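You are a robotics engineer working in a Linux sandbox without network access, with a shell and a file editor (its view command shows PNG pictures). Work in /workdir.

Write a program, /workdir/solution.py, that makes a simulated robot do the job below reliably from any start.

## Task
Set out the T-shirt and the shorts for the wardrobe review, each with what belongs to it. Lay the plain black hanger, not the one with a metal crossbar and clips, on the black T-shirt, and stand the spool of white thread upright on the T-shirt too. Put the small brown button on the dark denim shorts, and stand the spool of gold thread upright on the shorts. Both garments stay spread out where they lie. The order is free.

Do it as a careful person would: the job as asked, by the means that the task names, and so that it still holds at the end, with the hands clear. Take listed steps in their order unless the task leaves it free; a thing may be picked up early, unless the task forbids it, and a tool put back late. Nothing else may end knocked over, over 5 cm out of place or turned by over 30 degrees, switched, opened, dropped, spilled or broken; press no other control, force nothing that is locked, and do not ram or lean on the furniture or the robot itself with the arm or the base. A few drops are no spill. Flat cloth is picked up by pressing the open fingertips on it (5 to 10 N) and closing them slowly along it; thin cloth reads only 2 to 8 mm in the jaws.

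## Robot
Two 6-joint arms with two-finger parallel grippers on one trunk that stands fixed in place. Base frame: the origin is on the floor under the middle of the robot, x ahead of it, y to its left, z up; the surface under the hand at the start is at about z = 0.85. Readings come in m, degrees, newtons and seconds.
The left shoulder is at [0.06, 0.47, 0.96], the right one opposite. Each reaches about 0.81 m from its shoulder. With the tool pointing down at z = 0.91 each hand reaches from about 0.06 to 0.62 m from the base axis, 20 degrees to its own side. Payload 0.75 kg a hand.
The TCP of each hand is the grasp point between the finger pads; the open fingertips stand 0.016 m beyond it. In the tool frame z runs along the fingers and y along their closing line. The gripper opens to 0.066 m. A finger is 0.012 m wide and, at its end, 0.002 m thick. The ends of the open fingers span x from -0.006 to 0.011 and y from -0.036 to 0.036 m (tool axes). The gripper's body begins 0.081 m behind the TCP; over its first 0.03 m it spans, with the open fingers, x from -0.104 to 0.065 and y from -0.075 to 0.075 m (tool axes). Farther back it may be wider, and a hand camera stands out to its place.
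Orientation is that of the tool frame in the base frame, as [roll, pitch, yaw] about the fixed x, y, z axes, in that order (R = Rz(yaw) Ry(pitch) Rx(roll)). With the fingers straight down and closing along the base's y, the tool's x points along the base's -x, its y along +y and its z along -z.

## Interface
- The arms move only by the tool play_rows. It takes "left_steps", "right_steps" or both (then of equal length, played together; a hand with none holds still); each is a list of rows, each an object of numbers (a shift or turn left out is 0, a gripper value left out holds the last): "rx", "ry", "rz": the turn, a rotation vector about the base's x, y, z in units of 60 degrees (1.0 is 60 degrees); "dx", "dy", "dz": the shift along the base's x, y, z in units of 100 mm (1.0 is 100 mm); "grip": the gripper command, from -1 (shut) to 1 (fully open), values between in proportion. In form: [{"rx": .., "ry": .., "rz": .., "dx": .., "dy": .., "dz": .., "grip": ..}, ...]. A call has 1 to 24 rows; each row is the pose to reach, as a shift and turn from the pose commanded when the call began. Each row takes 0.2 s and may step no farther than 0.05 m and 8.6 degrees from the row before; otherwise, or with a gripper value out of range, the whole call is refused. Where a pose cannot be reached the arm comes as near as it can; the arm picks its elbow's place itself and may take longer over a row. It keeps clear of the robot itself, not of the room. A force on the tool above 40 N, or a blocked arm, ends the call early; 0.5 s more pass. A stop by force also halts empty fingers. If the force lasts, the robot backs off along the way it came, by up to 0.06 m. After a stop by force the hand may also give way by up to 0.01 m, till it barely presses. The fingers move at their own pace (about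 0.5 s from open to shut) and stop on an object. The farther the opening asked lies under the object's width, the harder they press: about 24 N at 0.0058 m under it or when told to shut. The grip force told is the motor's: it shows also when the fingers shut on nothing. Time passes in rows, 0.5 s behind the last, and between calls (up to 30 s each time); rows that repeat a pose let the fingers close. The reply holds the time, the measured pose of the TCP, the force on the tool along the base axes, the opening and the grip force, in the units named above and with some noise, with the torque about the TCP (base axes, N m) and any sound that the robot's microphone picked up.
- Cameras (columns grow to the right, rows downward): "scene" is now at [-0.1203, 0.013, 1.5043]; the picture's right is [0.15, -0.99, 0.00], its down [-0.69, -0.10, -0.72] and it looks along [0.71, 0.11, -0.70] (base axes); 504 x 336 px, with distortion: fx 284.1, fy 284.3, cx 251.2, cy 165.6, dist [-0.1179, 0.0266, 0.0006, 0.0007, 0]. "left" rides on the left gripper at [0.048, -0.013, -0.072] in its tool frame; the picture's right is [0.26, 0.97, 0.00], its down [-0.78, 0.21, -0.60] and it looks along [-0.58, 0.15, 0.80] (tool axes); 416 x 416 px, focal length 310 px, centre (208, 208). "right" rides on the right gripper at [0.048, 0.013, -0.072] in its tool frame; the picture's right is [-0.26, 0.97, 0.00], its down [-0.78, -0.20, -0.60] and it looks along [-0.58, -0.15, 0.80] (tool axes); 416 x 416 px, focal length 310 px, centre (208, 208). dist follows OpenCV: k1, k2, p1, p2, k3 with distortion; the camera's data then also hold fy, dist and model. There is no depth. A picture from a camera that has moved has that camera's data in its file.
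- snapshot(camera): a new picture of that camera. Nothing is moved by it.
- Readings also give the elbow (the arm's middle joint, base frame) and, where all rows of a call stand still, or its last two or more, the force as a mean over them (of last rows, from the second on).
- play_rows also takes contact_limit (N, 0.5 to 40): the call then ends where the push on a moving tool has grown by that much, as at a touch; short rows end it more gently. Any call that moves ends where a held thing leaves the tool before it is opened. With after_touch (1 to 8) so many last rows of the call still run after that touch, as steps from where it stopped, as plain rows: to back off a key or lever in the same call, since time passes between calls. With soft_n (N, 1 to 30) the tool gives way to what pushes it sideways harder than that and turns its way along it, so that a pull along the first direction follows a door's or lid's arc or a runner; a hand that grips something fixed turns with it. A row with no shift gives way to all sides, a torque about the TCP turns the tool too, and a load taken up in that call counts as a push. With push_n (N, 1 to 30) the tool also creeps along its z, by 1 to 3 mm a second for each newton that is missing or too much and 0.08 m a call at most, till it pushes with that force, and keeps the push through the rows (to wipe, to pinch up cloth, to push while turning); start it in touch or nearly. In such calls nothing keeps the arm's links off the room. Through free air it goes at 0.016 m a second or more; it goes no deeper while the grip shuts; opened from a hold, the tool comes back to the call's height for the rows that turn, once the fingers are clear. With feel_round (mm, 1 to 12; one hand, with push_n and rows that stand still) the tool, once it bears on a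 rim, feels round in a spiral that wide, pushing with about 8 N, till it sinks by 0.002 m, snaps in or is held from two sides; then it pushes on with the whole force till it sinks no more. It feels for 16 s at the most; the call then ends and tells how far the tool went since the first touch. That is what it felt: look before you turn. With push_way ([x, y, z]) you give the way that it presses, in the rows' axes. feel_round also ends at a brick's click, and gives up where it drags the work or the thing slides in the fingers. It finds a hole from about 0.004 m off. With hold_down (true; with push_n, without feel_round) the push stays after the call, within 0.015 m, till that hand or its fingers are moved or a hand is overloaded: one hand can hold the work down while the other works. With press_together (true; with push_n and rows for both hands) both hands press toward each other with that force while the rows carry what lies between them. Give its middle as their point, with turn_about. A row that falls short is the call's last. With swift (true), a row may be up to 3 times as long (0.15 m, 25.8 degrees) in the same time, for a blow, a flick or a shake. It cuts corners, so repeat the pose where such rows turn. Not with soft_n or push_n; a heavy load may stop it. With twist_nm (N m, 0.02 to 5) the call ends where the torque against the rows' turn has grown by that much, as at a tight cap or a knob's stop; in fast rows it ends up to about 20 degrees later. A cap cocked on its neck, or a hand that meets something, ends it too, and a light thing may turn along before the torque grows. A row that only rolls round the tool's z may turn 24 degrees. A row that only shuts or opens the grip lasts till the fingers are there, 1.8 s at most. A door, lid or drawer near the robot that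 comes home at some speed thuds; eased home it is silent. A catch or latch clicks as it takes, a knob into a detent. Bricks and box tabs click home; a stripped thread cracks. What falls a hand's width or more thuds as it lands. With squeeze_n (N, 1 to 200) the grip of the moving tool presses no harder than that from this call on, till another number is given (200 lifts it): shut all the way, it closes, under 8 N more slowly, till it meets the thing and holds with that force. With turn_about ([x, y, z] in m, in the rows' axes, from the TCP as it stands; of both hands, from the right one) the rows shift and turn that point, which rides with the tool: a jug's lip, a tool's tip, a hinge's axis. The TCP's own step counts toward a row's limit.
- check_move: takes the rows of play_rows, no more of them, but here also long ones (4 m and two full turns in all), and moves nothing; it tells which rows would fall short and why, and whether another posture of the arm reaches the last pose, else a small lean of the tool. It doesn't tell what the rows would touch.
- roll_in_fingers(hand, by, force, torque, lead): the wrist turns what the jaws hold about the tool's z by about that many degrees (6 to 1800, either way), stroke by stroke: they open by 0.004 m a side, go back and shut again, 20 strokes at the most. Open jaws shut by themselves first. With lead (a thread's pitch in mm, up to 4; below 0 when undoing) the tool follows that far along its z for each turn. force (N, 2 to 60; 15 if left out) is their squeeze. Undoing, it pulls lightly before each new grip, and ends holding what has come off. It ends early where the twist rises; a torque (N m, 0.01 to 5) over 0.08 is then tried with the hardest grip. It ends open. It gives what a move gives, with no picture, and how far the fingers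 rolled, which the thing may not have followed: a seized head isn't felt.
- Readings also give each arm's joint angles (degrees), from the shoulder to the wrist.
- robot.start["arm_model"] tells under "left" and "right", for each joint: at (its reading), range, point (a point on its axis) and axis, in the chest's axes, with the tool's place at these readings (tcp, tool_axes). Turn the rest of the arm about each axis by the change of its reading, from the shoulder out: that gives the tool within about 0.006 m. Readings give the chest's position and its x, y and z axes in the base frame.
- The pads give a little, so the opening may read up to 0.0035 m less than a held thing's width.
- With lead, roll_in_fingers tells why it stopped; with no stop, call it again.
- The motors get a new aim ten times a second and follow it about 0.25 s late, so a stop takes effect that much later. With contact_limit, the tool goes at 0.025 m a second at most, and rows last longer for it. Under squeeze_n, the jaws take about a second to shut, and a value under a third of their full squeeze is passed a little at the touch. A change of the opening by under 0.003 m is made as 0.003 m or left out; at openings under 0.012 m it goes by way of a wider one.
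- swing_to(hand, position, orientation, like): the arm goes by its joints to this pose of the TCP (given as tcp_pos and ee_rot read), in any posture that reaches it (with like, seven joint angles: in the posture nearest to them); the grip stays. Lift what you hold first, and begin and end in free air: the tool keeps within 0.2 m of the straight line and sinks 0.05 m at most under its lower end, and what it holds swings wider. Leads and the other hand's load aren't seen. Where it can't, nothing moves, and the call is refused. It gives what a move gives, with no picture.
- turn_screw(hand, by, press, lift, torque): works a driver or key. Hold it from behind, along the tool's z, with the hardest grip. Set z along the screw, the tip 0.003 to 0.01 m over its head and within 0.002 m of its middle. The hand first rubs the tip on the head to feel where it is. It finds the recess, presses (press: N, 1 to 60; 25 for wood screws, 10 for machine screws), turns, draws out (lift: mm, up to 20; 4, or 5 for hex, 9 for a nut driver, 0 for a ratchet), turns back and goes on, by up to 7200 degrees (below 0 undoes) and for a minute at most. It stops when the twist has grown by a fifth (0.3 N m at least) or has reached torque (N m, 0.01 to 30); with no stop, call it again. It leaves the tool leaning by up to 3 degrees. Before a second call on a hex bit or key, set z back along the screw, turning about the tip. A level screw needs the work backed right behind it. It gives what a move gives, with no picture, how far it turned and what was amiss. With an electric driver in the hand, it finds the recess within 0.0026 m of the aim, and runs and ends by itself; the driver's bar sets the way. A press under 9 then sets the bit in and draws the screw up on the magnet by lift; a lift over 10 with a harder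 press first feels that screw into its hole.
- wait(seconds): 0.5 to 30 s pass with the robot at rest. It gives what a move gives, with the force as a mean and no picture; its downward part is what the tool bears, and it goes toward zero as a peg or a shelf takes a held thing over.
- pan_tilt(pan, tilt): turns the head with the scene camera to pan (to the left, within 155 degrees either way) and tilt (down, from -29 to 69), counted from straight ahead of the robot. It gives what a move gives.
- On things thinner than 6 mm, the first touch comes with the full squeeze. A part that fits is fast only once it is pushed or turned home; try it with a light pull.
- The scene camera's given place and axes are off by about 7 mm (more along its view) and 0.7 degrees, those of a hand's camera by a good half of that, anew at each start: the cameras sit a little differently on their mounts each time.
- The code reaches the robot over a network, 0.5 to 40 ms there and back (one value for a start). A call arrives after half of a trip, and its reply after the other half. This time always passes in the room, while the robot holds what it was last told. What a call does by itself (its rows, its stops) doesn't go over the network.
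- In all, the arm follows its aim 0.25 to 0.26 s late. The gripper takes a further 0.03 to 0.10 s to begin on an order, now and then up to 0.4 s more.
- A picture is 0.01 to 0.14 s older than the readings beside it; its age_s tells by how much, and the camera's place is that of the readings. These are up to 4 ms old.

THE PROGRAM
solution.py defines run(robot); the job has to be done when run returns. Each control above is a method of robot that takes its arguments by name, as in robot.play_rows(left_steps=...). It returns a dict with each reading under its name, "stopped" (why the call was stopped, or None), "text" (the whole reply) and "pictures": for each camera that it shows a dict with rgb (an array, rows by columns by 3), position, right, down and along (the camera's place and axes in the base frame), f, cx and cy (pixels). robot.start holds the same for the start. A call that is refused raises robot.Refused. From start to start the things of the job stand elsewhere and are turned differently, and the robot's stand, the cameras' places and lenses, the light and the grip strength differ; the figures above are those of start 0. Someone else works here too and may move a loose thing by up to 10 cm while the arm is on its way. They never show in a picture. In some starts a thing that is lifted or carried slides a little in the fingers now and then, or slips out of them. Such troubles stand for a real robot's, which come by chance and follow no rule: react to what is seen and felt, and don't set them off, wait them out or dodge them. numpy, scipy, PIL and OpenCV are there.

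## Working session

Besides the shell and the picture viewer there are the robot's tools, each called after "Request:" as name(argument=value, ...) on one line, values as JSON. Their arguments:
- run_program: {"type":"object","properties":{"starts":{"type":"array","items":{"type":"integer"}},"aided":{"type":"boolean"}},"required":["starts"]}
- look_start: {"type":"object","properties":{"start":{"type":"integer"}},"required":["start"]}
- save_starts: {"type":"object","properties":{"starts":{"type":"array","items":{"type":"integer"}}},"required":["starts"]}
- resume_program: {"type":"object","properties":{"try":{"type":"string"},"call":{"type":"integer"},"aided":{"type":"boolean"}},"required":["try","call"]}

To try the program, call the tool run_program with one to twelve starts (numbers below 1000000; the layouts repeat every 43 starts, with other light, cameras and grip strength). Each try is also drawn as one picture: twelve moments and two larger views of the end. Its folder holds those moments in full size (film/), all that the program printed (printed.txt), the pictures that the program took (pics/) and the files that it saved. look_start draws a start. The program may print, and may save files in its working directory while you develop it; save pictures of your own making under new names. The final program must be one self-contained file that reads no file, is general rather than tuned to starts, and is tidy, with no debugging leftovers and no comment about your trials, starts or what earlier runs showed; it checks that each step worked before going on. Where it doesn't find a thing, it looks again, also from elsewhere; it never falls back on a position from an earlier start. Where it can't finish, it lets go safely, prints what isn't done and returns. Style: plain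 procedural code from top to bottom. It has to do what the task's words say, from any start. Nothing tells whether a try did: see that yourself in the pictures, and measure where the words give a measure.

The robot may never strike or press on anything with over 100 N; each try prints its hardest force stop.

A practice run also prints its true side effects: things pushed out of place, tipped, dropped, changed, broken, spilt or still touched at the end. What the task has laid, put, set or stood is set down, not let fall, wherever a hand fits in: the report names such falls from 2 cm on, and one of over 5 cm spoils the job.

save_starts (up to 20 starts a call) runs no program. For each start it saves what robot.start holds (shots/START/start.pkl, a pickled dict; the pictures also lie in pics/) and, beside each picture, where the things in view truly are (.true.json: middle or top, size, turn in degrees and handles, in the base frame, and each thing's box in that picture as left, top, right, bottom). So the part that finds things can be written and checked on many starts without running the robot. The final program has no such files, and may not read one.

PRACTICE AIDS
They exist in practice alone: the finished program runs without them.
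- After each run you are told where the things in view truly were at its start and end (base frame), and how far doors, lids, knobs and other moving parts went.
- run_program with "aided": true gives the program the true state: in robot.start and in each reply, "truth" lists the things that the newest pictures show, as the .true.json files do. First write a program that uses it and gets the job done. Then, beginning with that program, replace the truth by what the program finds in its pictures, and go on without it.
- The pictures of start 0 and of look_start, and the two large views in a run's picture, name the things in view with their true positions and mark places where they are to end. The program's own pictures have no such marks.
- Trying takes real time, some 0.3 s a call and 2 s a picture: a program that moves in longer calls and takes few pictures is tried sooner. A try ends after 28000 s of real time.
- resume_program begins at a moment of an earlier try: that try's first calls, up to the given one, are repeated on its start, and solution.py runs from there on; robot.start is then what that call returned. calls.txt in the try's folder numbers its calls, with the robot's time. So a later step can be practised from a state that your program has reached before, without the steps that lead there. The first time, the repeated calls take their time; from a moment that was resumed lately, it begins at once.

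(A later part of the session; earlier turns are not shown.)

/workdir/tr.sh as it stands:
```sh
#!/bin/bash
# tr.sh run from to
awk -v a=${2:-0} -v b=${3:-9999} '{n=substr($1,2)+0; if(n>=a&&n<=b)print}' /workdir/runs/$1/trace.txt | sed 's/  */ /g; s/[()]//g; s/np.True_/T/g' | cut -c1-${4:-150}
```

Request:
run_program(starts=[64,107,113,117,130,132,137,141])

```text
start 64: the program ran to its end; ended at 426 s after 301 calls; force stops 0; side effects: none; picture: runs/034_start64/film.png
truly, at the start (base frame, m): T-shirt hanger middle [0.466, -0.01, 0.854], turned -90.0 degrees; black T-shirt middle [0.548, -0.47, 0.852], its own corners (two of the hem, then the upper outer ends) [[0.26, -0.235, 0.852], [0.26, -0.705, 0.852], [0.727, -0.78, 0.851], [0.728, -0.161, 0.851]], the middle of its top edge [0.812, -0.47, 0.852], 100% lying open; thread spool middle [0.65, 0.024, 0.871], turned -66.0 degrees; button middle [0.387, 0.274, 0.852], turned 107.0 degrees; denim shorts middle [0.649, 0.35, 0.853], its own corners (two of the hem, then the upper outer ends) [[0.463, 0.613, 0.852], [0.463, 0.087, 0.852], [0.837, 0.151, 0.855], [0.837, 0.547, 0.859]], the middle of its top edge [0.838, 0.35, 0.852], 100% lying open; gold topstitching thread middle [0.308, 0.482, 0.871], turned -17.0 degrees
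truly, at the end (base frame, m): T-shirt hanger middle [0.567, -0.479, 0.858], turned -148.0 degrees; black T-shirt middle [0.548, -0.47, 0.852], its own corners (two of the hem, then the upper outer ends) [[0.26, -0.236, 0.852], [0.26, -0.705, 0.852], [0.727, -0.78, 0.851], [0.728, -0.161, 0.851]], the middle of its top edge [0.812, -0.47, 0.852], 100% lying open; thread spool middle [0.522, -0.579, 0.875], turned -136.0 degrees; button middle [0.573, 0.25, 0.857], turned 117.0 degrees; denim shorts middle [0.649, 0.35, 0.853], its own corners (two of the hem, then the upper outer ends) [[0.463, 0.613, 0.852], [0.463, 0.086, 0.852], [0.837, 0.15, 0.853], [0.837, 0.549, 0.857]], the middle of its top edge [0.838, 0.35, 0.852], 100% lying open; gold topstitching thread middle [0.611, 0.439, 0.876], turned -19.0 degrees
hanger: hanger is not where it was x1 | Done. x1

start 107: the program ran to its end; ended at 427 s after 326 calls; force stops 0; side effects: none; picture: runs/034_start107/film.png
truly, at the start (base frame, m): T-shirt hanger middle [0.466, -0.01, 0.854], turned -90.0 degrees; black T-shirt middle [0.548, -0.47, 0.852], its own corners (two of the hem, then the upper outer ends) [[0.26, -0.235, 0.852], [0.26, -0.705, 0.852], [0.727, -0.78, 0.851], [0.728, -0.161, 0.851]], the middle of its top edge [0.812, -0.47, 0.852], 100% lying open; thread spool middle [0.65, 0.024, 0.871], turned -66.0 degrees; button middle [0.387, 0.274, 0.852], turned 107.0 degrees; denim shorts middle [0.649, 0.35, 0.853], its own corners (two of the hem, then the upper outer ends) [[0.463, 0.613, 0.852], [0.463, 0.087, 0.852], [0.837, 0.151, 0.855], [0.837, 0.547, 0.859]], the middle of its top edge [0.838, 0.35, 0.852], 100% lying open; gold topstitching thread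 middle [0.308, 0.482, 0.871], turned -17.0 degrees
truly, at the end (base frame, m): T-shirt hanger middle [0.566, -0.518, 0.858], turned -149.0 degrees; black T-shirt middle [0.547, -0.469, 0.852], its own corners (two of the hem, then the upper outer ends) [[0.269, -0.233, 0.852], [0.259, -0.702, 0.852], [0.726, -0.778, 0.851], [0.728, -0.161, 0.851]], the middle of its top edge [0.811, -0.469, 0.852], 100% lying open; thread spool middle [0.389, -0.368, 0.875], turned -102.0 degrees; button middle [0.558, 0.227, 0.857], turned 113.0 degrees; denim shorts middle [0.649, 0.35, 0.853], its own corners (two of the hem, then the upper outer ends) [[0.463, 0.613, 0.852], [0.463, 0.086, 0.852], [0.837, 0.15, 0.853], [0.837, 0.549, 0.857]], the middle of its top edge [0.838, 0.35, 0.852], 100% lying open; gold topstitching thread middle [0.611, 0.428, 0.876], turned -20.0 degrees
hanger: row 3 (right hand): held thing left tool; commanded x1 | Done. x1

start 113: the program ran to its end; ended at 307 s after 224 calls; force stops 1, the hardest at 40 N; side effects: none; picture: runs/034_start113/film.png
truly, at the start (base frame, m): T-shirt hanger middle [0.466, -0.11, 0.854], turned -90.0 degrees; black T-shirt middle [0.548, -0.57, 0.852], its own corners (two of the hem, then the upper outer ends) [[0.26, -0.335, 0.852], [0.26, -0.805, 0.852], [0.727, -0.88, 0.851], [0.728, -0.261, 0.851]], the middle of its top edge [0.812, -0.57, 0.852], 100% lying open; thread spool middle [0.63, -0.115, 0.871], turned -96.0 degrees; button middle [0.322, 0.239, 0.852], turned -59.0 degrees; denim shorts middle [0.649, 0.25, 0.853], its own corners (two of the hem, then the upper outer ends) [[0.463, 0.513, 0.852], [0.463, -0.013, 0.852], [0.837, 0.051, 0.855], [0.837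, 0.447, 0.859]], the middle of its top edge [0.838, 0.25, 0.852], 100% lying open; gold topstitching thread middle [0.429, 0.455, 0.871], turned -37.0 degrees
truly, at the end (base frame, m): T-shirt hanger middle [0.589, -0.602, 0.858], turned -145.0 degrees; black T-shirt middle [0.548, -0.57, 0.852], its own corners (two of the hem, then the upper outer ends) [[0.26, -0.335, 0.852], [0.26, -0.805, 0.852], [0.727, -0.88, 0.851], [0.728, -0.261, 0.851]], the middle of its top edge [0.812, -0.57, 0.852], 100% lying open; thread spool middle [0.416, -0.46, 0.875], turned -122.0 degrees; button middle [0.532, 0.164, 0.857], turned -50.0 degrees; denim shorts middle [0.649, 0.25, 0.853], its own corners (two of the hem, then the upper outer ends) [[0.463, 0.513, 0.852], [0.463, -0.014, 0.852], [0.837, 0.05, 0.853], [0.837, 0.449, 0.857]], the middle of its top edge [0.838, 0.25, 0.852], 100% lying open; gold topstitching thread middle [0.599, 0.355, 0.876], turned -60.0 degrees
white spool: white spool is not where it was x1 | Done. x1

start 117: the program ran to its end; ended at 335 s after 246 calls; force stops 0; side effects: none; picture: runs/034_start117/film.png
truly, at the start (base frame, m): T-shirt hanger middle [0.466, -0.01, 0.854], turned -90.0 degrees; black T-shirt middle [0.548, -0.47, 0.852], its own corners (two of the hem, then the upper outer ends) [[0.26, -0.235, 0.852], [0.26, -0.705, 0.852], [0.728, -0.78, 0.851], [0.728, -0.161, 0.851]], the middle of its top edge [0.812, -0.47, 0.852], 100% lying open; thread spool middle [0.657, -0.05, 0.871], turned 165.0 degrees; button middle [0.434, 0.254, 0.852], turned -46.0 degrees; denim shorts middle [0.649, 0.35, 0.853], its own corners (two of the hem, then the upper outer ends) [[0.463, 0.613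, 0.852], [0.463, 0.087, 0.852], [0.837, 0.151, 0.855], [0.837, 0.548, 0.859]], the middle of its top edge [0.837, 0.35, 0.852], 100% lying open; gold topstitching thread middle [0.434, 0.419, 0.871], turned -20.0 degrees
truly, at the end (base frame, m): T-shirt hanger middle [0.592, -0.515, 0.858], turned -149.0 degrees; black T-shirt middle [0.548, -0.47, 0.852], its own corners (two of the hem, then the upper outer ends) [[0.262, -0.235, 0.852], [0.26, -0.705, 0.852], [0.728, -0.78, 0.851], [0.719, -0.163, 0.851]], the middle of its top edge [0.811, -0.47, 0.852], 100% lying open; thread spool middle [0.426, -0.364, 0.875], turned 147.0 degrees; button middle [0.568, 0.261, 0.857], turned -42.0 degrees; denim shorts middle [0.649, 0.35, 0.853], its own corners (two of the hem, then the upper outer ends) [[0.463, 0.614, 0.852], [0.463, 0.087, 0.852], [0.837, 0.15, 0.853], [0.837, 0.549, 0.857]], the middle of its top edge [0.837, 0.35, 0.852], 100% lying open; gold topstitching thread middle [0.608, 0.452, 0.876], turned -15.0 degrees
hanger: row 4 (right hand): held thing left tool; commanded x1 | Done. x1

start 130: the program ran to its end; ended at 293 s after 205 calls; force stops 0; side effects: none; picture: runs/034_start130/film.png
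truly, at the start (base frame, m): T-shirt hanger middle [0.466, -0.01, 0.854], turned -90.0 degrees; black T-shirt middle [0.548, -0.47, 0.852], its own corners (two of the hem, then the upper outer ends) [[0.26, -0.235, 0.852], [0.26, -0.705, 0.852], [0.727, -0.78, 0.851], [0.728, -0.161, 0.851]], the middle of its top edge [0.812, -0.47, 0.852], 100% lying open; thread spool middle [0.658, -0.055, 0.871], turned -38.0 degrees; button middle [0.418, 0.287, 0.852], turned -98.0 degrees; denim shorts middle [0.649, 0.35, 0.853], its own corners (two of the hem, then the upper outer ends) [[0.463, 0.613, 0.852], [0.463, 0.087, 0.852], [0.837, 0.151, 0.855], [0.837, 0.547, 0.859]], the middle of its top edge [0.838, 0.35, 0.852], 100% lying open; gold topstitching thread middle [0.259, 0.459, 0.871], turned 5.0 degrees
truly, at the end (base frame, m): T-shirt hanger middle [0.61, -0.513, 0.858], turned -144.0 degrees; black T-shirt middle [0.548, -0.47, 0.852], its own corners (two of the hem, then the upper outer ends) [[0.26, -0.235, 0.852], [0.26, -0.705, 0.852], [0.727, -0.78, 0.851], [0.728, -0.161, 0.851]], the middle of its top edge [0.812, -0.47, 0.852], 100% lying open; thread spool middle [0.429, -0.362, 0.875], turned -58.0 degrees; button middle [0.569, 0.25, 0.857], turned -92.0 degrees; denim shorts middle [0.649, 0.35, 0.853], its own corners (two of the hem, then the upper outer ends) [[0.463, 0.613, 0.852], [0.463, 0.086, 0.852], [0.837, 0.15, 0.853], [0.837, 0.549, 0.857]], the middle of its top edge [0.838, 0.35, 0.852], 100% lying open; gold topstitching thread middle [0.61, 0.452, 0.876], turned 8.0 degrees
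Done. x1

start 132: the program ran to its end; ended at 299 s after 214 calls; force stops 1, the hardest at 45 N; side effects: none; picture: runs/034_start132/film.png
truly, at the start (base frame, m): T-shirt hanger middle [0.466, -0.06, 0.854], turned -90.0 degrees; black T-shirt middle [0.548, -0.52, 0.852], its own corners (two of the hem, then the upper outer ends) [[0.26, -0.285, 0.852], [0.26, -0.755, 0.852], [0.728, -0.83, 0.851], [0.728, -0.211, 0.851]], the middle of its top edge [0.812, -0.52, 0.852], 100% lying open; thread spool middle [0.702, -0.116, 0.871], turned -119.0 degrees; button middle [0.298, 0.391, 0.852], turned -5.0 degrees; denim shorts middle [0.649, 0.3, 0.853], its own corners (two of the hem, then the upper outer ends) [[0.463, 0.563, 0.852], [0.463, 0.037, 0.852], [0.837, 0.101, 0.855], [0.837, 0.498, 0.859]], the middle of its top edge [0.837, 0.3, 0.852], 100% lying open; gold topstitching thread middle [0.378, 0.396, 0.871], turned 100.0 degrees
truly, at the end (base frame, m): T-shirt hanger middle [0.583, -0.558, 0.858], turned -145.0 degrees; black T-shirt middle [0.548, -0.52, 0.852], its own corners (two of the hem, then the upper outer ends) [[0.26, -0.285, 0.852], [0.26, -0.755, 0.852], [0.728, -0.83, 0.851], [0.728, -0.211, 0.851]], the middle of its top edge [0.812, -0.52, 0.852], 100% lying open; thread spool middle [0.415, -0.425, 0.875], turned -160.0 degrees; button middle [0.546, 0.214, 0.857], turned -35.0 degrees; denim shorts middle [0.649, 0.3, 0.853], its own corners (two of the hem, then the upper outer ends) [[0.463, 0.564, 0.852], [0.463, 0.037, 0.852], [0.837, 0.1, 0.853], [0.837, 0.499, 0.857]], the middle of its top edge [0.837, 0.3, 0.852], 100% lying open; gold topstitching thread middle [0.606, 0.393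, 0.876], turned 104.0 degrees
white spool: white spool is not where it was x1 | Done. x1

start 137: the program ran to its end; ended at 303 s after 210 calls; force stops 0; side effects: none; picture: runs/034_start137/film.png
truly, at the start (base frame, m): T-shirt hanger middle [0.466, -0.01, 0.854], turned -90.0 degrees; black T-shirt middle [0.548, -0.47, 0.852], its own corners (two of the hem, then the upper outer ends) [[0.26, -0.235, 0.852], [0.26, -0.705, 0.852], [0.727, -0.78, 0.851], [0.728, -0.161, 0.851]], the middle of its top edge [0.812, -0.47, 0.852], 100% lying open; thread spool middle [0.635, 0.058, 0.871], turned 75.0 degrees; button middle [0.409, 0.386, 0.852], turned -48.0 degrees; denim shorts middle [0.649, 0.35, 0.853], its own corners (two of the hem, then the upper outer ends) [[0.463, 0.613, 0.852], [0.463, 0.087, 0.852], [0.837, 0.151, 0.855], [0.837, 0.547, 0.859]], the middle of its top edge [0.838, 0.35, 0.852], 100% lying open; gold topstitching thread middle [0.28, 0.323, 0.871], turned -5.0 degrees
truly, at the end (base frame, m): T-shirt hanger middle [0.601, -0.489, 0.858], turned -141.0 degrees; black T-shirt middle [0.548, -0.47, 0.852], its own corners (two of the hem, then the upper outer ends) [[0.26, -0.235, 0.852], [0.26, -0.705, 0.852], [0.727, -0.78, 0.851], [0.728, -0.161, 0.851]], the middle of its top edge [0.812, -0.47, 0.852], 100% lying open; thread spool middle [0.429, -0.352, 0.875], turned 35.0 degrees; button middle [0.571, 0.259, 0.857], turned -52.0 degrees; denim shorts middle [0.648, 0.349, 0.853], its own corners (two of the hem, then the upper outer ends) [[0.463, 0.613, 0.852], [0.461, 0.087, 0.852], [0.835, 0.15, 0.852], [0.837, 0.547, 0.857]], the middle of its top edge [0.836, 0.348, 0.852],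 100% lying open; gold topstitching thread middle [0.611, 0.464, 0.876], turned 37.0 degrees
Done. x1

start 141: the program ran to its end; ended at 455 s after 335 calls; force stops 0; side effects: none; picture: runs/034_start141/film.png
truly, at the start (base frame, m): T-shirt hanger middle [0.466, 0.04, 0.854], turned -90.0 degrees; black T-shirt middle [0.548, -0.42, 0.852], its own corners (two of the hem, then the upper outer ends) [[0.26, -0.185, 0.852], [0.26, -0.655, 0.852], [0.728, -0.73, 0.851], [0.728, -0.111, 0.851]], the middle of its top edge [0.812, -0.42, 0.852], 100% lying open; thread spool middle [0.621, 0.005, 0.871], turned 21.0 degrees; button middle [0.277, 0.268, 0.852], turned 69.0 degrees; denim shorts middle [0.649, 0.4, 0.853], its own corners (two of the hem, then the upper outer ends) [[0.463, 0.663, 0.852], [0.463, 0.137, 0.852], [0.837, 0.201, 0.855], [0.837, 0.598, 0.859]], the middle of its top edge [0.837, 0.4, 0.852], 100% lying open; gold topstitching thread middle [0.242, 0.541, 0.871], turned -168.0 degrees
truly, at the end (base frame, m): T-shirt hanger middle [0.593, -0.444, 0.858], turned -157.0 degrees; black T-shirt middle [0.548, -0.42, 0.852], its own corners (two of the hem, then the upper outer ends) [[0.261, -0.185, 0.852], [0.26, -0.655, 0.852], [0.728, -0.73, 0.851], [0.728, -0.111, 0.851]], the middle of its top edge [0.812, -0.42, 0.852], 100% lying open; thread spool middle [0.414, -0.297, 0.875], turned 9.0 degrees; button middle [0.596, 0.319, 0.857], turned 84.0 degrees; denim shorts middle [0.649, 0.4, 0.853], its own corners (two of the hem, then the upper outer ends) [[0.463, 0.664, 0.852], [0.463, 0.137, 0.852], [0.837, 0.2, 0.853], [0.837, 0.599, 0.857]], the middle of its top edge [0.837, 0.4, 0.852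], 100% lying open; gold topstitching thread middle [0.607, 0.51, 0.876], turned 175.0 degrees
hanger: row 6 (right hand): held thing left tool; commanded x1 | hanger: row 4 (right hand): held thing left tool; commanded x1 | Done. x1
```

```bash
cd /workdir && ./tr.sh 034_start141 0 200 125 | grep -vE "survey" | cut -c1-110 | head -40; echo; ./tr.sh 034_start107 0 400 100 | grep -E "closed|PRINT|None|release"
```

```text
[14] seen hanger [0.4745, 0.0451, 0.8526], 1.5, 0.98 1.0
[16] seen hanger [0.4708, 0.0553, 0.8526], 1.8, 1.0 1.0
[28] MARK closed hanger 0.0047 [0.3665 0.0531 0.8687]
[32] MARK carried [0.32 0.0449 0.9078]
[67] MARK release [0.3206 0.0464 0.8704]
[75] seen hanger [0.4338, 0.0093, 0.8553], 344.1, 0.98 1.0
[78] seen hanger [0.4268, 0.0061, 0.8553], 344.3, 1.0 1.0
[92] seen hanger None 1.0
[97] MARK closed hanger 0.015 [ 0.4221 -0.0047 0.8688]
[102] PRINT Setback with the hanger: stopped in row 6 right hand: the held thing left the tool; the commanded 
[108] seen hanger [ 0.4847, -0.1369, 0.8554], 331.2, 1.0 1.0
[110] seen hanger [ 0.4816, -0.1353, 0.8554], 331.3, 1.0 1.0
[124] seen hanger [ 0.4785, -0.1336, 0.8547], 331.2, 0.77 1.0
[129] MARK closed hanger 0.0152 [ 0.4754 -0.1427 0.8665]
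[130] PRINT Setback with the hanger: stopped in row 4 right hand: the held thing left the tool; the commanded 
[137] seen hanger [ 0.4755, -0.1268, 0.8541], 332.6, 1.0 1.0
[139] seen hanger [ 0.4712, -0.1273, 0.8541], 332.8, 1.0 1.0
[155] seen hanger [ 0.4672, -0.127 , 0.8553], 332.7, 0.73 1.0
[159] MARK closed hanger 0.015 [ 0.4608 -0.1344 0.8666]
[166] MARK carried [ 0.5856 -0.4479 0.9039]
[172] MARK release [ 0.5866 -0.4488 0.8785]
[180] seen hanger [ 0.6053, -0.4463, 0.8548], 295.1, 1.0 1.0
[184] seen white spool [0.6225, 0.001 , 0.8717], [ 0.01, -0.04, 1. ], 0.87 0.89
[190] seen white spool [0.6186, 0.0134, 0.8788], [-0.04, 0.03, 1. ], 0.95 1.0
[192] seen white spool [0.6142, 0.0164, 0.8798], [-0.02, 0.05, 1. ], 0.94 1.0
[197] MARK closed white spool 0.0239 [0.6139 0.0169 0.8888]

[31] MARK closed hanger 0.005 [0.348 0.0211 0.8698]
[71] MARK release [ 0.2843 -0.0283 0.8704]
[107] MARK closed hanger 0.0154 [ 0.3985 -0.0485 0.8686]
[112] PRINT Setback with the hanger: stopped in row 3 right hand: the held thing left the tool; the 
[142] MARK closed hanger 0.0154 [ 0.4347 -0.1275 0.8674]
[159] MARK release [ 0.5626 -0.5217 0.877 ]
[176] MARK closed white spool 0.0221 [0.6579 0.0258 0.8865]
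[215] MARK release [ 0.5125 -0.0894 0.8883]
[232] MARK closed white spool 0.025 [ 0.5071 -0.083 0.8817]
[246] MARK release [ 0.3925 -0.3641 0.8918]
[260] MARK closed gold spool 0.0244 [0.3116 0.4783 0.88 ]
[272] MARK release [0.6122 0.4277 0.8874]
[300] MARK closed button 0.0208 [0.3884 0.2624 0.8669]
[311] MARK release [0.5634 0.2233 0.8753]
[327] PRINT Done.
```

Request:
run_program(starts=[174,176,177,179,181,186,188,190,191,194,196,198])

```text
start 174: the program ran to its end; ended at 281 s after 205 calls; force stops 0; side effects: none; picture: runs/035_start174/film.png
truly, at the start (base frame, m): T-shirt hanger middle [0.466, -0.11, 0.854], turned -90.0 degrees; black T-shirt middle [0.548, -0.57, 0.852], its own corners (two of the hem, then the upper outer ends) [[0.26, -0.335, 0.852], [0.26, -0.805, 0.852], [0.728, -0.88, 0.851], [0.728, -0.261, 0.851]], the middle of its top edge [0.812, -0.57, 0.852], 100% lying open; thread spool middle [0.705, -0.122, 0.871], turned 108.0 degrees; button middle [0.302, 0.232, 0.852], turned -159.0 degrees; denim shorts middle [0.649, 0.25, 0.853], its own corners (two of the hem, then the upper outer ends) [[0.463, 0.513, 0.852], [0.463, -0.013, 0.852], [0.837, 0.051, 0.855], [0.837, 0.448, 0.859]], the middle of its top edge [0.837, 0.25, 0.852], 100% lying open; gold topstitching thread middle [0.397, 0.337, 0.871], turned -175.0 degrees
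truly, at the end (base frame, m): T-shirt hanger middle [0.58, -0.597, 0.858], turned -146.0 degrees; black T-shirt middle [0.548, -0.57, 0.852], its own corners (two of the hem, then the upper outer ends) [[0.26, -0.335, 0.852], [0.26, -0.805, 0.852], [0.728, -0.88, 0.851], [0.728, -0.261, 0.851]], the middle of its top edge [0.812, -0.57, 0.852], 100% lying open; thread spool middle [0.401, -0.461, 0.875], turned 80.0 degrees; button middle [0.535, 0.181, 0.857], turned -149.0 degrees; denim shorts middle [0.649, 0.25, 0.853], its own corners (two of the hem, then the upper outer ends) [[0.463, 0.513, 0.852], [0.463, -0.013, 0.852], [0.837, 0.05, 0.853], [0.837, 0.449, 0.857]], the middle of its top edge [0.837, 0.25, 0.852], 100% lying open; gold topstitching thread middle [0.596, 0.358, 0.876], turned -167.0 degrees
Done. x1

start 176: the program ran to its end; ended at 297 s after 208 calls; force stops 0; side effects: none; picture: runs/035_start176/film.png
truly, at the start (base frame, m): T-shirt hanger middle [0.466, -0.11, 0.854], turned -90.0 degrees; black T-shirt middle [0.548, -0.57, 0.852], its own corners (two of the hem, then the upper outer ends) [[0.26, -0.335, 0.852], [0.26, -0.805, 0.852], [0.728, -0.88, 0.851], [0.728, -0.261, 0.851]], the middle of its top edge [0.812, -0.57, 0.852], 100% lying open; thread spool middle [0.652, -0.125, 0.871], turned 84.0 degrees; button middle [0.25, 0.144, 0.852], turned 175.0 degrees; denim shorts middle [0.649, 0.25, 0.853], its own corners (two of the hem, then the upper outer ends) [[0.463, 0.513, 0.852], [0.463, -0.013, 0.852], [0.837, 0.051, 0.855], [0.837, 0.448, 0.859]], the middle of its top edge [0.837, 0.25, 0.852], 100% lying open; gold topstitching thread middle [0.363, 0.221, 0.871], turned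 -9.0 degrees
truly, at the end (base frame, m): T-shirt hanger middle [0.583, -0.611, 0.858], turned -146.0 degrees; black T-shirt middle [0.548, -0.57, 0.852], its own corners (two of the hem, then the upper outer ends) [[0.26, -0.335, 0.852], [0.26, -0.805, 0.852], [0.728, -0.88, 0.851], [0.728, -0.261, 0.851]], the middle of its top edge [0.812, -0.57, 0.852], 100% lying open; thread spool middle [0.403, -0.461, 0.875], turned 54.0 degrees; button middle [0.531, 0.177, 0.857], turned -159.0 degrees; denim shorts middle [0.649, 0.25, 0.853], its own corners (two of the hem, then the upper outer ends) [[0.463, 0.513, 0.852], [0.463, -0.013, 0.852], [0.837, 0.05, 0.853], [0.837, 0.449, 0.857]], the middle of its top edge [0.837, 0.25, 0.852], 100% lying open; gold topstitching thread middle [0.597, 0.344, 0.876], turned 17.0 degrees
Done. x1

start 177: the program ran to its end; ended at 315 s after 213 calls; force stops 1, the hardest at 46 N; side effects: none; picture: runs/035_start177/film.png
truly, at the start (base frame, m): T-shirt hanger middle [0.466, -0.01, 0.854], turned -90.0 degrees; black T-shirt middle [0.548, -0.47, 0.852], its own corners (two of the hem, then the upper outer ends) [[0.26, -0.235, 0.852], [0.26, -0.705, 0.852], [0.727, -0.78, 0.851], [0.728, -0.161, 0.851]], the middle of its top edge [0.812, -0.47, 0.852], 100% lying open; thread spool middle [0.641, 0.046, 0.871], turned 17.0 degrees; button middle [0.296, 0.465, 0.852], turned 106.0 degrees; denim shorts middle [0.649, 0.35, 0.853], its own corners (two of the hem, then the upper outer ends) [[0.463, 0.613, 0.852], [0.463, 0.087, 0.852], [0.837, 0.151, 0.855], [0.837, 0.547, 0.859]], the middle of its top edge [0.838, 0.35, 0.852], 100% lying open; gold topstitching thread middle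 [0.441, 0.348, 0.871], turned -77.0 degrees
truly, at the end (base frame, m): T-shirt hanger middle [0.587, -0.486, 0.858], turned -141.0 degrees; black T-shirt middle [0.548, -0.47, 0.852], its own corners (two of the hem, then the upper outer ends) [[0.26, -0.235, 0.852], [0.26, -0.705, 0.852], [0.727, -0.78, 0.851], [0.728, -0.161, 0.851]], the middle of its top edge [0.812, -0.47, 0.852], 100% lying open; thread spool middle [0.427, -0.356, 0.875], turned -23.0 degrees; button middle [0.568, 0.26, 0.857], turned 86.0 degrees; denim shorts middle [0.649, 0.35, 0.853], its own corners (two of the hem, then the upper outer ends) [[0.463, 0.613, 0.852], [0.463, 0.086, 0.852], [0.837, 0.15, 0.853], [0.837, 0.549, 0.857]], the middle of its top edge [0.838, 0.35, 0.852], 100% lying open; gold topstitching thread middle [0.61, 0.453, 0.876], turned -60.0 degrees
Done. x1

start 179: the program ran to its end; ended at 402 s after 294 calls; force stops 1, the hardest at 40 N; side effects: none; picture: runs/035_start179/film.png
truly, at the start (base frame, m): T-shirt hanger middle [0.466, -0.01, 0.854], turned -90.0 degrees; black T-shirt middle [0.548, -0.47, 0.852], its own corners (two of the hem, then the upper outer ends) [[0.26, -0.235, 0.852], [0.26, -0.705, 0.852], [0.728, -0.78, 0.851], [0.728, -0.161, 0.851]], the middle of its top edge [0.812, -0.47, 0.852], 100% lying open; thread spool middle [0.654, -0.051, 0.871], turned -163.0 degrees; button middle [0.364, 0.449, 0.852], turned 112.0 degrees; denim shorts middle [0.649, 0.35, 0.853], its own corners (two of the hem, then the upper outer ends) [[0.463, 0.613, 0.852], [0.463, 0.087, 0.852], [0.837, 0.151, 0.855], [0.837, 0.548, 0.859]], the middle of its top edge [0.837, 0.35, 0.852], 100% lying open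; gold topstitching thread middle [0.244, 0.399, 0.871], turned -129.0 degrees
truly, at the end (base frame, m): T-shirt hanger middle [0.584, -0.491, 0.858], turned -147.0 degrees; black T-shirt middle [0.548, -0.47, 0.852], its own corners (two of the hem, then the upper outer ends) [[0.26, -0.235, 0.852], [0.26, -0.705, 0.852], [0.728, -0.78, 0.851], [0.728, -0.161, 0.851]], the middle of its top edge [0.812, -0.47, 0.852], 100% lying open; thread spool middle [0.381, -0.35, 0.875], turned -175.0 degrees; button middle [0.569, 0.258, 0.857], turned 92.0 degrees; denim shorts middle [0.649, 0.35, 0.853], its own corners (two of the hem, then the upper outer ends) [[0.463, 0.614, 0.852], [0.463, 0.087, 0.852], [0.837, 0.15, 0.853], [0.837, 0.549, 0.857]], the middle of its top edge [0.837, 0.35, 0.852], 100% lying open; gold topstitching thread middle [0.61, 0.44, 0.876], turned -108.0 degrees
hanger: row 4 (right hand): held thing left tool; commanded x1 | hanger: row 2 (right hand): held thing left tool; commanded x1 | hanger: row 6 (right hand): held thing left tool; commanded x1 | Done. x1

start 181: the program ran to its end; ended at 324 s after 225 calls; force stops 0; side effects: none; picture: runs/035_start181/film.png
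truly, at the start (base frame, m): T-shirt hanger middle [0.466, -0.01, 0.854], turned -90.0 degrees; black T-shirt middle [0.548, -0.47, 0.852], its own corners (two of the hem, then the upper outer ends) [[0.26, -0.235, 0.852], [0.26, -0.705, 0.852], [0.728, -0.78, 0.851], [0.728, -0.161, 0.851]], the middle of its top edge [0.812, -0.47, 0.852], 100% lying open; thread spool middle [0.629, 0.037, 0.871], turned 50.0 degrees; button middle [0.409, 0.382, 0.852], turned 103.0 degrees; denim shorts middle [0.649, 0.35, 0.853], its own corners (two of the hem, then the upper outer ends) [[0.463, 0.613, 0.852], [0.463, 0.087, 0.852], [0.837, 0.151, 0.855], [0.837, 0.548, 0.859]], the middle of its top edge [0.837, 0.35, 0.852], 100% lying open; gold topstitching thread middle [0.431, 0.429, 0.871], turned 80.0 degrees
truly, at the end (base frame, m): T-shirt hanger middle [0.586, -0.492, 0.858], turned -141.0 degrees; black T-shirt middle [0.548, -0.47, 0.852], its own corners (two of the hem, then the upper outer ends) [[0.26, -0.235, 0.852], [0.26, -0.705, 0.852], [0.728, -0.78, 0.851], [0.728, -0.161, 0.851]], the middle of its top edge [0.812, -0.47, 0.852], 100% lying open; thread spool middle [0.401, -0.355, 0.875], turned 11.0 degrees; button middle [0.573, 0.247, 0.857], turned 97.0 degrees; denim shorts middle [0.649, 0.35, 0.853], its own corners (two of the hem, then the upper outer ends) [[0.463, 0.614, 0.852], [0.463, 0.087, 0.852], [0.837, 0.15, 0.853], [0.837, 0.549, 0.857]], the middle of its top edge [0.837, 0.35, 0.852], 100% lying open; gold topstitching thread middle [0.608, 0.438, 0.876], turned 74.0 degrees
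gold spool: gold spool is not where it was x1 | Done. x1

start 186: the program ran to its end; ended at 295 s after 214 calls; force stops 0; side effects: none; picture: runs/035_start186/film.png
truly, at the start (base frame, m): T-shirt hanger middle [0.466, -0.06, 0.854], turned -90.0 degrees; black T-shirt middle [0.548, -0.52, 0.852], its own corners (two of the hem, then the upper outer ends) [[0.26, -0.285, 0.852], [0.26, -0.755, 0.852], [0.728, -0.83, 0.851], [0.728, -0.211, 0.851]], the middle of its top edge [0.812, -0.52, 0.852], 100% lying open; thread spool middle [0.643, -0.139, 0.871], turned -67.0 degrees; button middle [0.267, 0.188, 0.852], turned 70.0 degrees; denim shorts middle [0.649, 0.3, 0.853], its own corners (two of the hem, then the upper outer ends) [[0.463, 0.563, 0.852], [0.463, 0.037, 0.852], [0.837, 0.101, 0.855], [0.837, 0.498, 0.859]], the middle of its top edge [0.837, 0.3, 0.852], 100% lying open; gold topstitching thread middle [0.415, 0.258, 0.871], turned -75.0 degrees
truly, at the end (base frame, m): T-shirt hanger middle [0.592, -0.56, 0.858], turned -145.0 degrees; black T-shirt middle [0.548, -0.52, 0.852], its own corners (two of the hem, then the upper outer ends) [[0.26, -0.285, 0.852], [0.26, -0.755, 0.852], [0.728, -0.83, 0.851], [0.728, -0.211, 0.851]], the middle of its top edge [0.812, -0.52, 0.852], 100% lying open; thread spool middle [0.439, -0.416, 0.875], turned -90.0 degrees; button middle [0.557, 0.218, 0.857], turned 99.0 degrees; denim shorts middle [0.649, 0.3, 0.853], its own corners (two of the hem, then the upper outer ends) [[0.463, 0.564, 0.852], [0.463, 0.037, 0.852], [0.837, 0.1, 0.853], [0.837, 0.499, 0.857]], the middle of its top edge [0.837, 0.3, 0.852], 100% lying open; gold topstitching thread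 middle [0.603, 0.405, 0.876], turned -52.0 degrees
Done. x1

start 188: the program ran to its end; ended at 300 s after 216 calls; force stops 0; side effects: none; picture: runs/035_start188/film.png
truly, at the start (base frame, m): T-shirt hanger middle [0.466, -0.11, 0.854], turned -90.0 degrees; black T-shirt middle [0.548, -0.57, 0.852], its own corners (two of the hem, then the upper outer ends) [[0.26, -0.335, 0.852], [0.26, -0.805, 0.852], [0.728, -0.88, 0.851], [0.728, -0.261, 0.851]], the middle of its top edge [0.812, -0.57, 0.852], 100% lying open; thread spool middle [0.696, -0.09, 0.871], turned -98.0 degrees; button middle [0.267, 0.154, 0.852], turned 40.0 degrees; denim shorts middle [0.649, 0.25, 0.853], its own corners (two of the hem, then the upper outer ends) [[0.463, 0.513, 0.852], [0.463, -0.013, 0.852], [0.837, 0.051, 0.855], [0.837, 0.448, 0.859]], the middle of its top edge [0.837, 0.25, 0.852], 100% lying open; gold topstitching thread middle [0.413, 0.265, 0.871], turned -159.0 degrees
truly, at the end (base frame, m): T-shirt hanger middle [0.602, -0.606, 0.858], turned -146.0 degrees; black T-shirt middle [0.548, -0.57, 0.852], its own corners (two of the hem, then the upper outer ends) [[0.26, -0.335, 0.852], [0.26, -0.805, 0.852], [0.728, -0.88, 0.851], [0.728, -0.261, 0.851]], the middle of its top edge [0.812, -0.57, 0.852], 100% lying open; thread spool middle [0.438, -0.472, 0.875], turned -130.0 degrees; button middle [0.542, 0.195, 0.857], turned 64.0 degrees; denim shorts middle [0.649, 0.25, 0.853], its own corners (two of the hem, then the upper outer ends) [[0.463, 0.514, 0.852], [0.463, -0.013, 0.852], [0.837, 0.05, 0.853], [0.837, 0.449, 0.857]], the middle of its top edge [0.837, 0.25, 0.852], 100% lying open; gold topstitching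 thread middle [0.595, 0.356, 0.876], turned -141.0 degrees
Done. x1

start 190: the program ran to its end; ended at 286 s after 199 calls; force stops 1, the hardest at 44 N; side effects: none; picture: runs/035_start190/film.png
truly, at the start (base frame, m): T-shirt hanger middle [0.466, -0.11, 0.854], turned -90.0 degrees; black T-shirt middle [0.548, -0.57, 0.852], its own corners (two of the hem, then the upper outer ends) [[0.26, -0.335, 0.852], [0.26, -0.805, 0.852], [0.727, -0.88, 0.851], [0.728, -0.261, 0.851]], the middle of its top edge [0.812, -0.57, 0.852], 100% lying open; thread spool middle [0.673, -0.178, 0.871], turned 148.0 degrees; button middle [0.254, 0.323, 0.852], turned 40.0 degrees; denim shorts middle [0.649, 0.25, 0.853], its own corners (two of the hem, then the upper outer ends) [[0.463, 0.513, 0.852], [0.463, -0.013, 0.852], [0.837, 0.051, 0.855], [0.837, 0.447, 0.859]], the middle of its top edge [0.838, 0.25, 0.852], 100% lying open; gold topstitching thread middle [0.306, 0.236, 0.871], turned 124.0 degrees
truly, at the end (base frame, m): T-shirt hanger middle [0.587, -0.598, 0.858], turned -145.0 degrees; black T-shirt middle [0.548, -0.57, 0.852], its own corners (two of the hem, then the upper outer ends) [[0.26, -0.335, 0.852], [0.26, -0.805, 0.852], [0.727, -0.88, 0.851], [0.728, -0.261, 0.851]], the middle of its top edge [0.812, -0.57, 0.852], 100% lying open; thread spool middle [0.407, -0.461, 0.875], turned 126.0 degrees; button middle [0.535, 0.404, 0.857], turned 71.0 degrees; denim shorts middle [0.649, 0.25, 0.853], its own corners (two of the hem, then the upper outer ends) [[0.463, 0.513, 0.852], [0.463, -0.014, 0.852], [0.837, 0.05, 0.853], [0.837, 0.449, 0.857]], the middle of its top edge [0.838, 0.25, 0.852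], 100% lying open; gold topstitching thread middle [0.596, 0.332, 0.876], turned 153.0 degrees
Done. x1

start 191: the program ran to its end; ended at 298 s after 212 calls; force stops 1, the hardest at 40 N; side effects: none; picture: runs/035_start191/film.png
truly, at the start (base frame, m): T-shirt hanger middle [0.466, -0.11, 0.854], turned -90.0 degrees; black T-shirt middle [0.548, -0.57, 0.852], its own corners (two of the hem, then the upper outer ends) [[0.26, -0.335, 0.852], [0.26, -0.805, 0.852], [0.728, -0.88, 0.851], [0.728, -0.261, 0.851]], the middle of its top edge [0.812, -0.57, 0.852], 100% lying open; thread spool middle [0.622, -0.08, 0.871], turned 126.0 degrees; button middle [0.273, 0.2, 0.852], turned 171.0 degrees; denim shorts middle [0.649, 0.25, 0.853], its own corners (two of the hem, then the upper outer ends) [[0.463, 0.513, 0.852], [0.463, -0.013, 0.852], [0.837, 0.051, 0.855], [0.837, 0.448, 0.859]], the middle of its top edge [0.837, 0.25, 0.852], 100% lying open; gold topstitching thread middle [0.386, 0.341, 0.871], turned 171.0 degrees
truly, at the end (base frame, m): T-shirt hanger middle [0.591, -0.6, 0.858], turned -145.0 degrees; black T-shirt middle [0.548, -0.57, 0.852], its own corners (two of the hem, then the upper outer ends) [[0.26, -0.335, 0.852], [0.26, -0.805, 0.852], [0.728, -0.88, 0.851], [0.728, -0.261, 0.851]], the middle of its top edge [0.812, -0.57, 0.852], 100% lying open; thread spool middle [0.429, -0.449, 0.875], turned 118.0 degrees; button middle [0.532, 0.189, 0.857], turned -168.0 degrees; denim shorts middle [0.649, 0.25, 0.853], its own corners (two of the hem, then the upper outer ends) [[0.463, 0.514, 0.852], [0.463, -0.013, 0.852], [0.837, 0.05, 0.853], [0.837, 0.449, 0.857]], the middle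 of its top edge [0.837, 0.25, 0.852], 100% lying open; gold topstitching thread middle [0.596, 0.356, 0.876], turned -180.0 degrees
Done. x1

start 194: the program ran to its end; ended at 289 s after 205 calls; force stops 0; side effects: none; picture: runs/035_start194/film.png
truly, at the start (base frame, m): T-shirt hanger middle [0.466, -0.11, 0.854], turned -90.0 degrees; black T-shirt middle [0.548, -0.57, 0.852], its own corners (two of the hem, then the upper outer ends) [[0.26, -0.335, 0.852], [0.26, -0.805, 0.852], [0.727, -0.88, 0.851], [0.728, -0.261, 0.851]], the middle of its top edge [0.812, -0.57, 0.852], 100% lying open; thread spool middle [0.717, -0.139, 0.871], turned 15.0 degrees; button middle [0.329, 0.21, 0.852], turned 133.0 degrees; denim shorts middle [0.649, 0.25, 0.853], its own corners (two of the hem, then the upper outer ends) [[0.463, 0.513, 0.852], [0.463, -0.013, 0.852], [0.837, 0.051, 0.855], [0.837, 0.447, 0.859]], the middle of its top edge [0.838, 0.25, 0.852], 100% lying open; gold topstitching thread middle [0.377, 0.239, 0.871], turned -164.0 degrees
truly, at the end (base frame, m): T-shirt hanger middle [0.578, -0.6, 0.858], turned -145.0 degrees; black T-shirt middle [0.548, -0.57, 0.852], its own corners (two of the hem, then the upper outer ends) [[0.26, -0.335, 0.852], [0.26, -0.805, 0.852], [0.727, -0.88, 0.851], [0.728, -0.261, 0.851]], the middle of its top edge [0.812, -0.57, 0.852], 100% lying open; thread spool middle [0.426, -0.449, 0.875], turned -9.0 degrees; button middle [0.523, 0.176, 0.857], turned 145.0 degrees; denim shorts middle [0.649, 0.25, 0.853], its own corners (two of the hem, then the upper outer ends) [[0.463, 0.513, 0.852], [0.463, -0.014, 0.852], [0.837, 0.05, 0.853], [0.837, 0.449, 0.857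]], the middle of its top edge [0.837, 0.25, 0.852], 100% lying open; gold topstitching thread middle [0.596, 0.358, 0.876], turned -139.0 degrees
Done. x1

start 196: the program ran to its end; ended at 245 s after 164 calls; force stops 1, the hardest at 45 N; side effects: none; picture: runs/035_start196/film.png
truly, at the start (base frame, m): T-shirt hanger middle [0.466, -0.11, 0.854], turned -90.0 degrees; black T-shirt middle [0.548, -0.57, 0.852], its own corners (two of the hem, then the upper outer ends) [[0.26, -0.335, 0.852], [0.26, -0.805, 0.852], [0.727, -0.88, 0.851], [0.728, -0.261, 0.851]], the middle of its top edge [0.812, -0.57, 0.852], 100% lying open; thread spool middle [0.627, -0.13, 0.871], turned 93.0 degrees; button middle [0.244, 0.245, 0.852], turned 152.0 degrees; denim shorts middle [0.649, 0.25, 0.853], its own corners (two of the hem, then the upper outer ends) [[0.463, 0.513, 0.852], [0.463, -0.013, 0.852], [0.837, 0.051, 0.855], [0.837, 0.447, 0.859]], the middle of its top edge [0.838, 0.25, 0.852], 100% lying open; gold topstitching thread middle [0.423, 0.214, 0.871], turned -135.0 degrees
truly, at the end (base frame, m): T-shirt hanger middle [0.572, -0.6, 0.858], turned -147.0 degrees; black T-shirt middle [0.548, -0.57, 0.852], its own corners (two of the hem, then the upper outer ends) [[0.26, -0.335, 0.852], [0.26, -0.805, 0.852], [0.727, -0.88, 0.851], [0.728, -0.261, 0.851]], the middle of its top edge [0.812, -0.57, 0.852], 100% lying open; thread spool middle [0.416, -0.457, 0.875], turned 65.0 degrees; button middle [0.525, 0.165, 0.857], turned 173.0 degrees; denim shorts middle [0.649, 0.25, 0.853], its own corners (two of the hem, then the upper outer ends) [[0.463, 0.513, 0.852], [0.462, -0.014, 0.852], [0.837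, 0.05, 0.853], [0.837, 0.448, 0.857]], the middle of its top edge [0.837, 0.249, 0.852], 100% lying open; gold topstitching thread middle [0.598, 0.344, 0.876], turned -112.0 degrees
Done. x1

start 198: the program ran to its end; ended at 401 s after 301 calls; force stops 0; side effects: none; picture: runs/035_start198/film.png
truly, at the start (base frame, m): T-shirt hanger middle [0.466, 0.04, 0.854], turned -90.0 degrees; black T-shirt middle [0.548, -0.42, 0.852], its own corners (two of the hem, then the upper outer ends) [[0.26, -0.185, 0.852], [0.26, -0.655, 0.852], [0.728, -0.73, 0.851], [0.728, -0.111, 0.851]], the middle of its top edge [0.812, -0.42, 0.852], 100% lying open; thread spool middle [0.616, -0.027, 0.871], turned -82.0 degrees; button middle [0.436, 0.335, 0.852], turned 43.0 degrees; denim shorts middle [0.649, 0.4, 0.853], its own corners (two of the hem, then the upper outer ends) [[0.463, 0.663, 0.852], [0.463, 0.137, 0.852], [0.837, 0.201, 0.855], [0.837, 0.598, 0.859]], the middle of its top edge [0.837, 0.4, 0.852], 100% lying open; gold topstitching thread middle [0.331, 0.605, 0.871], turned 117.0 degrees
truly, at the end (base frame, m): T-shirt hanger middle [0.593, -0.47, 0.858], turned -152.0 degrees; black T-shirt middle [0.548, -0.42, 0.852], its own corners (two of the hem, then the upper outer ends) [[0.26, -0.185, 0.852], [0.26, -0.655, 0.852], [0.728, -0.73, 0.851], [0.728, -0.111, 0.851]], the middle of its top edge [0.812, -0.42, 0.852], 100% lying open; thread spool middle [0.414, -0.313, 0.875], turned -90.0 degrees; button middle [0.578, 0.299, 0.857], turned 43.0 degrees; denim shorts middle [0.649, 0.4, 0.853], its own corners (two of the hem, then the upper outer ends) [[0.463, 0.664, 0.852], [0.463, 0.137, 0.852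], [0.837, 0.2, 0.853], [0.837, 0.599, 0.857]], the middle of its top edge [0.837, 0.4, 0.852], 100% lying open; gold topstitching thread middle [0.606, 0.488, 0.876], turned 91.0 degrees
hanger: hanger is not in fingers x1 | Done. x1
```

```bash
cd /workdir && ls && wc -l core.py solution.py && awk 'length>120' core.py | head && diff core.py tmp/core_v7.py && echo same
```

```text
an1.py
an2.py
an3.py
build.sh
core.py
devtail.py
ed.py
exp1.py
exp2.py
exp3.py
marks.py
mont.py
offline.py
pics
pics.py
runs
shots
showlog.py
solution.py
start0
t1.py
t10.py
t11.py
t12.py
t13.py
t14.py
t15.py
t16.py
t17.py
t18.py
t19.py
t2.py
t20.py
t21.py
t22.py
t3.py
t4.py
t5.py
t6.py
t7.py
t8.py
t9.py
tmp
tr.sh
  1117 core.py
  1200 solution.py
  2317 total
same
```

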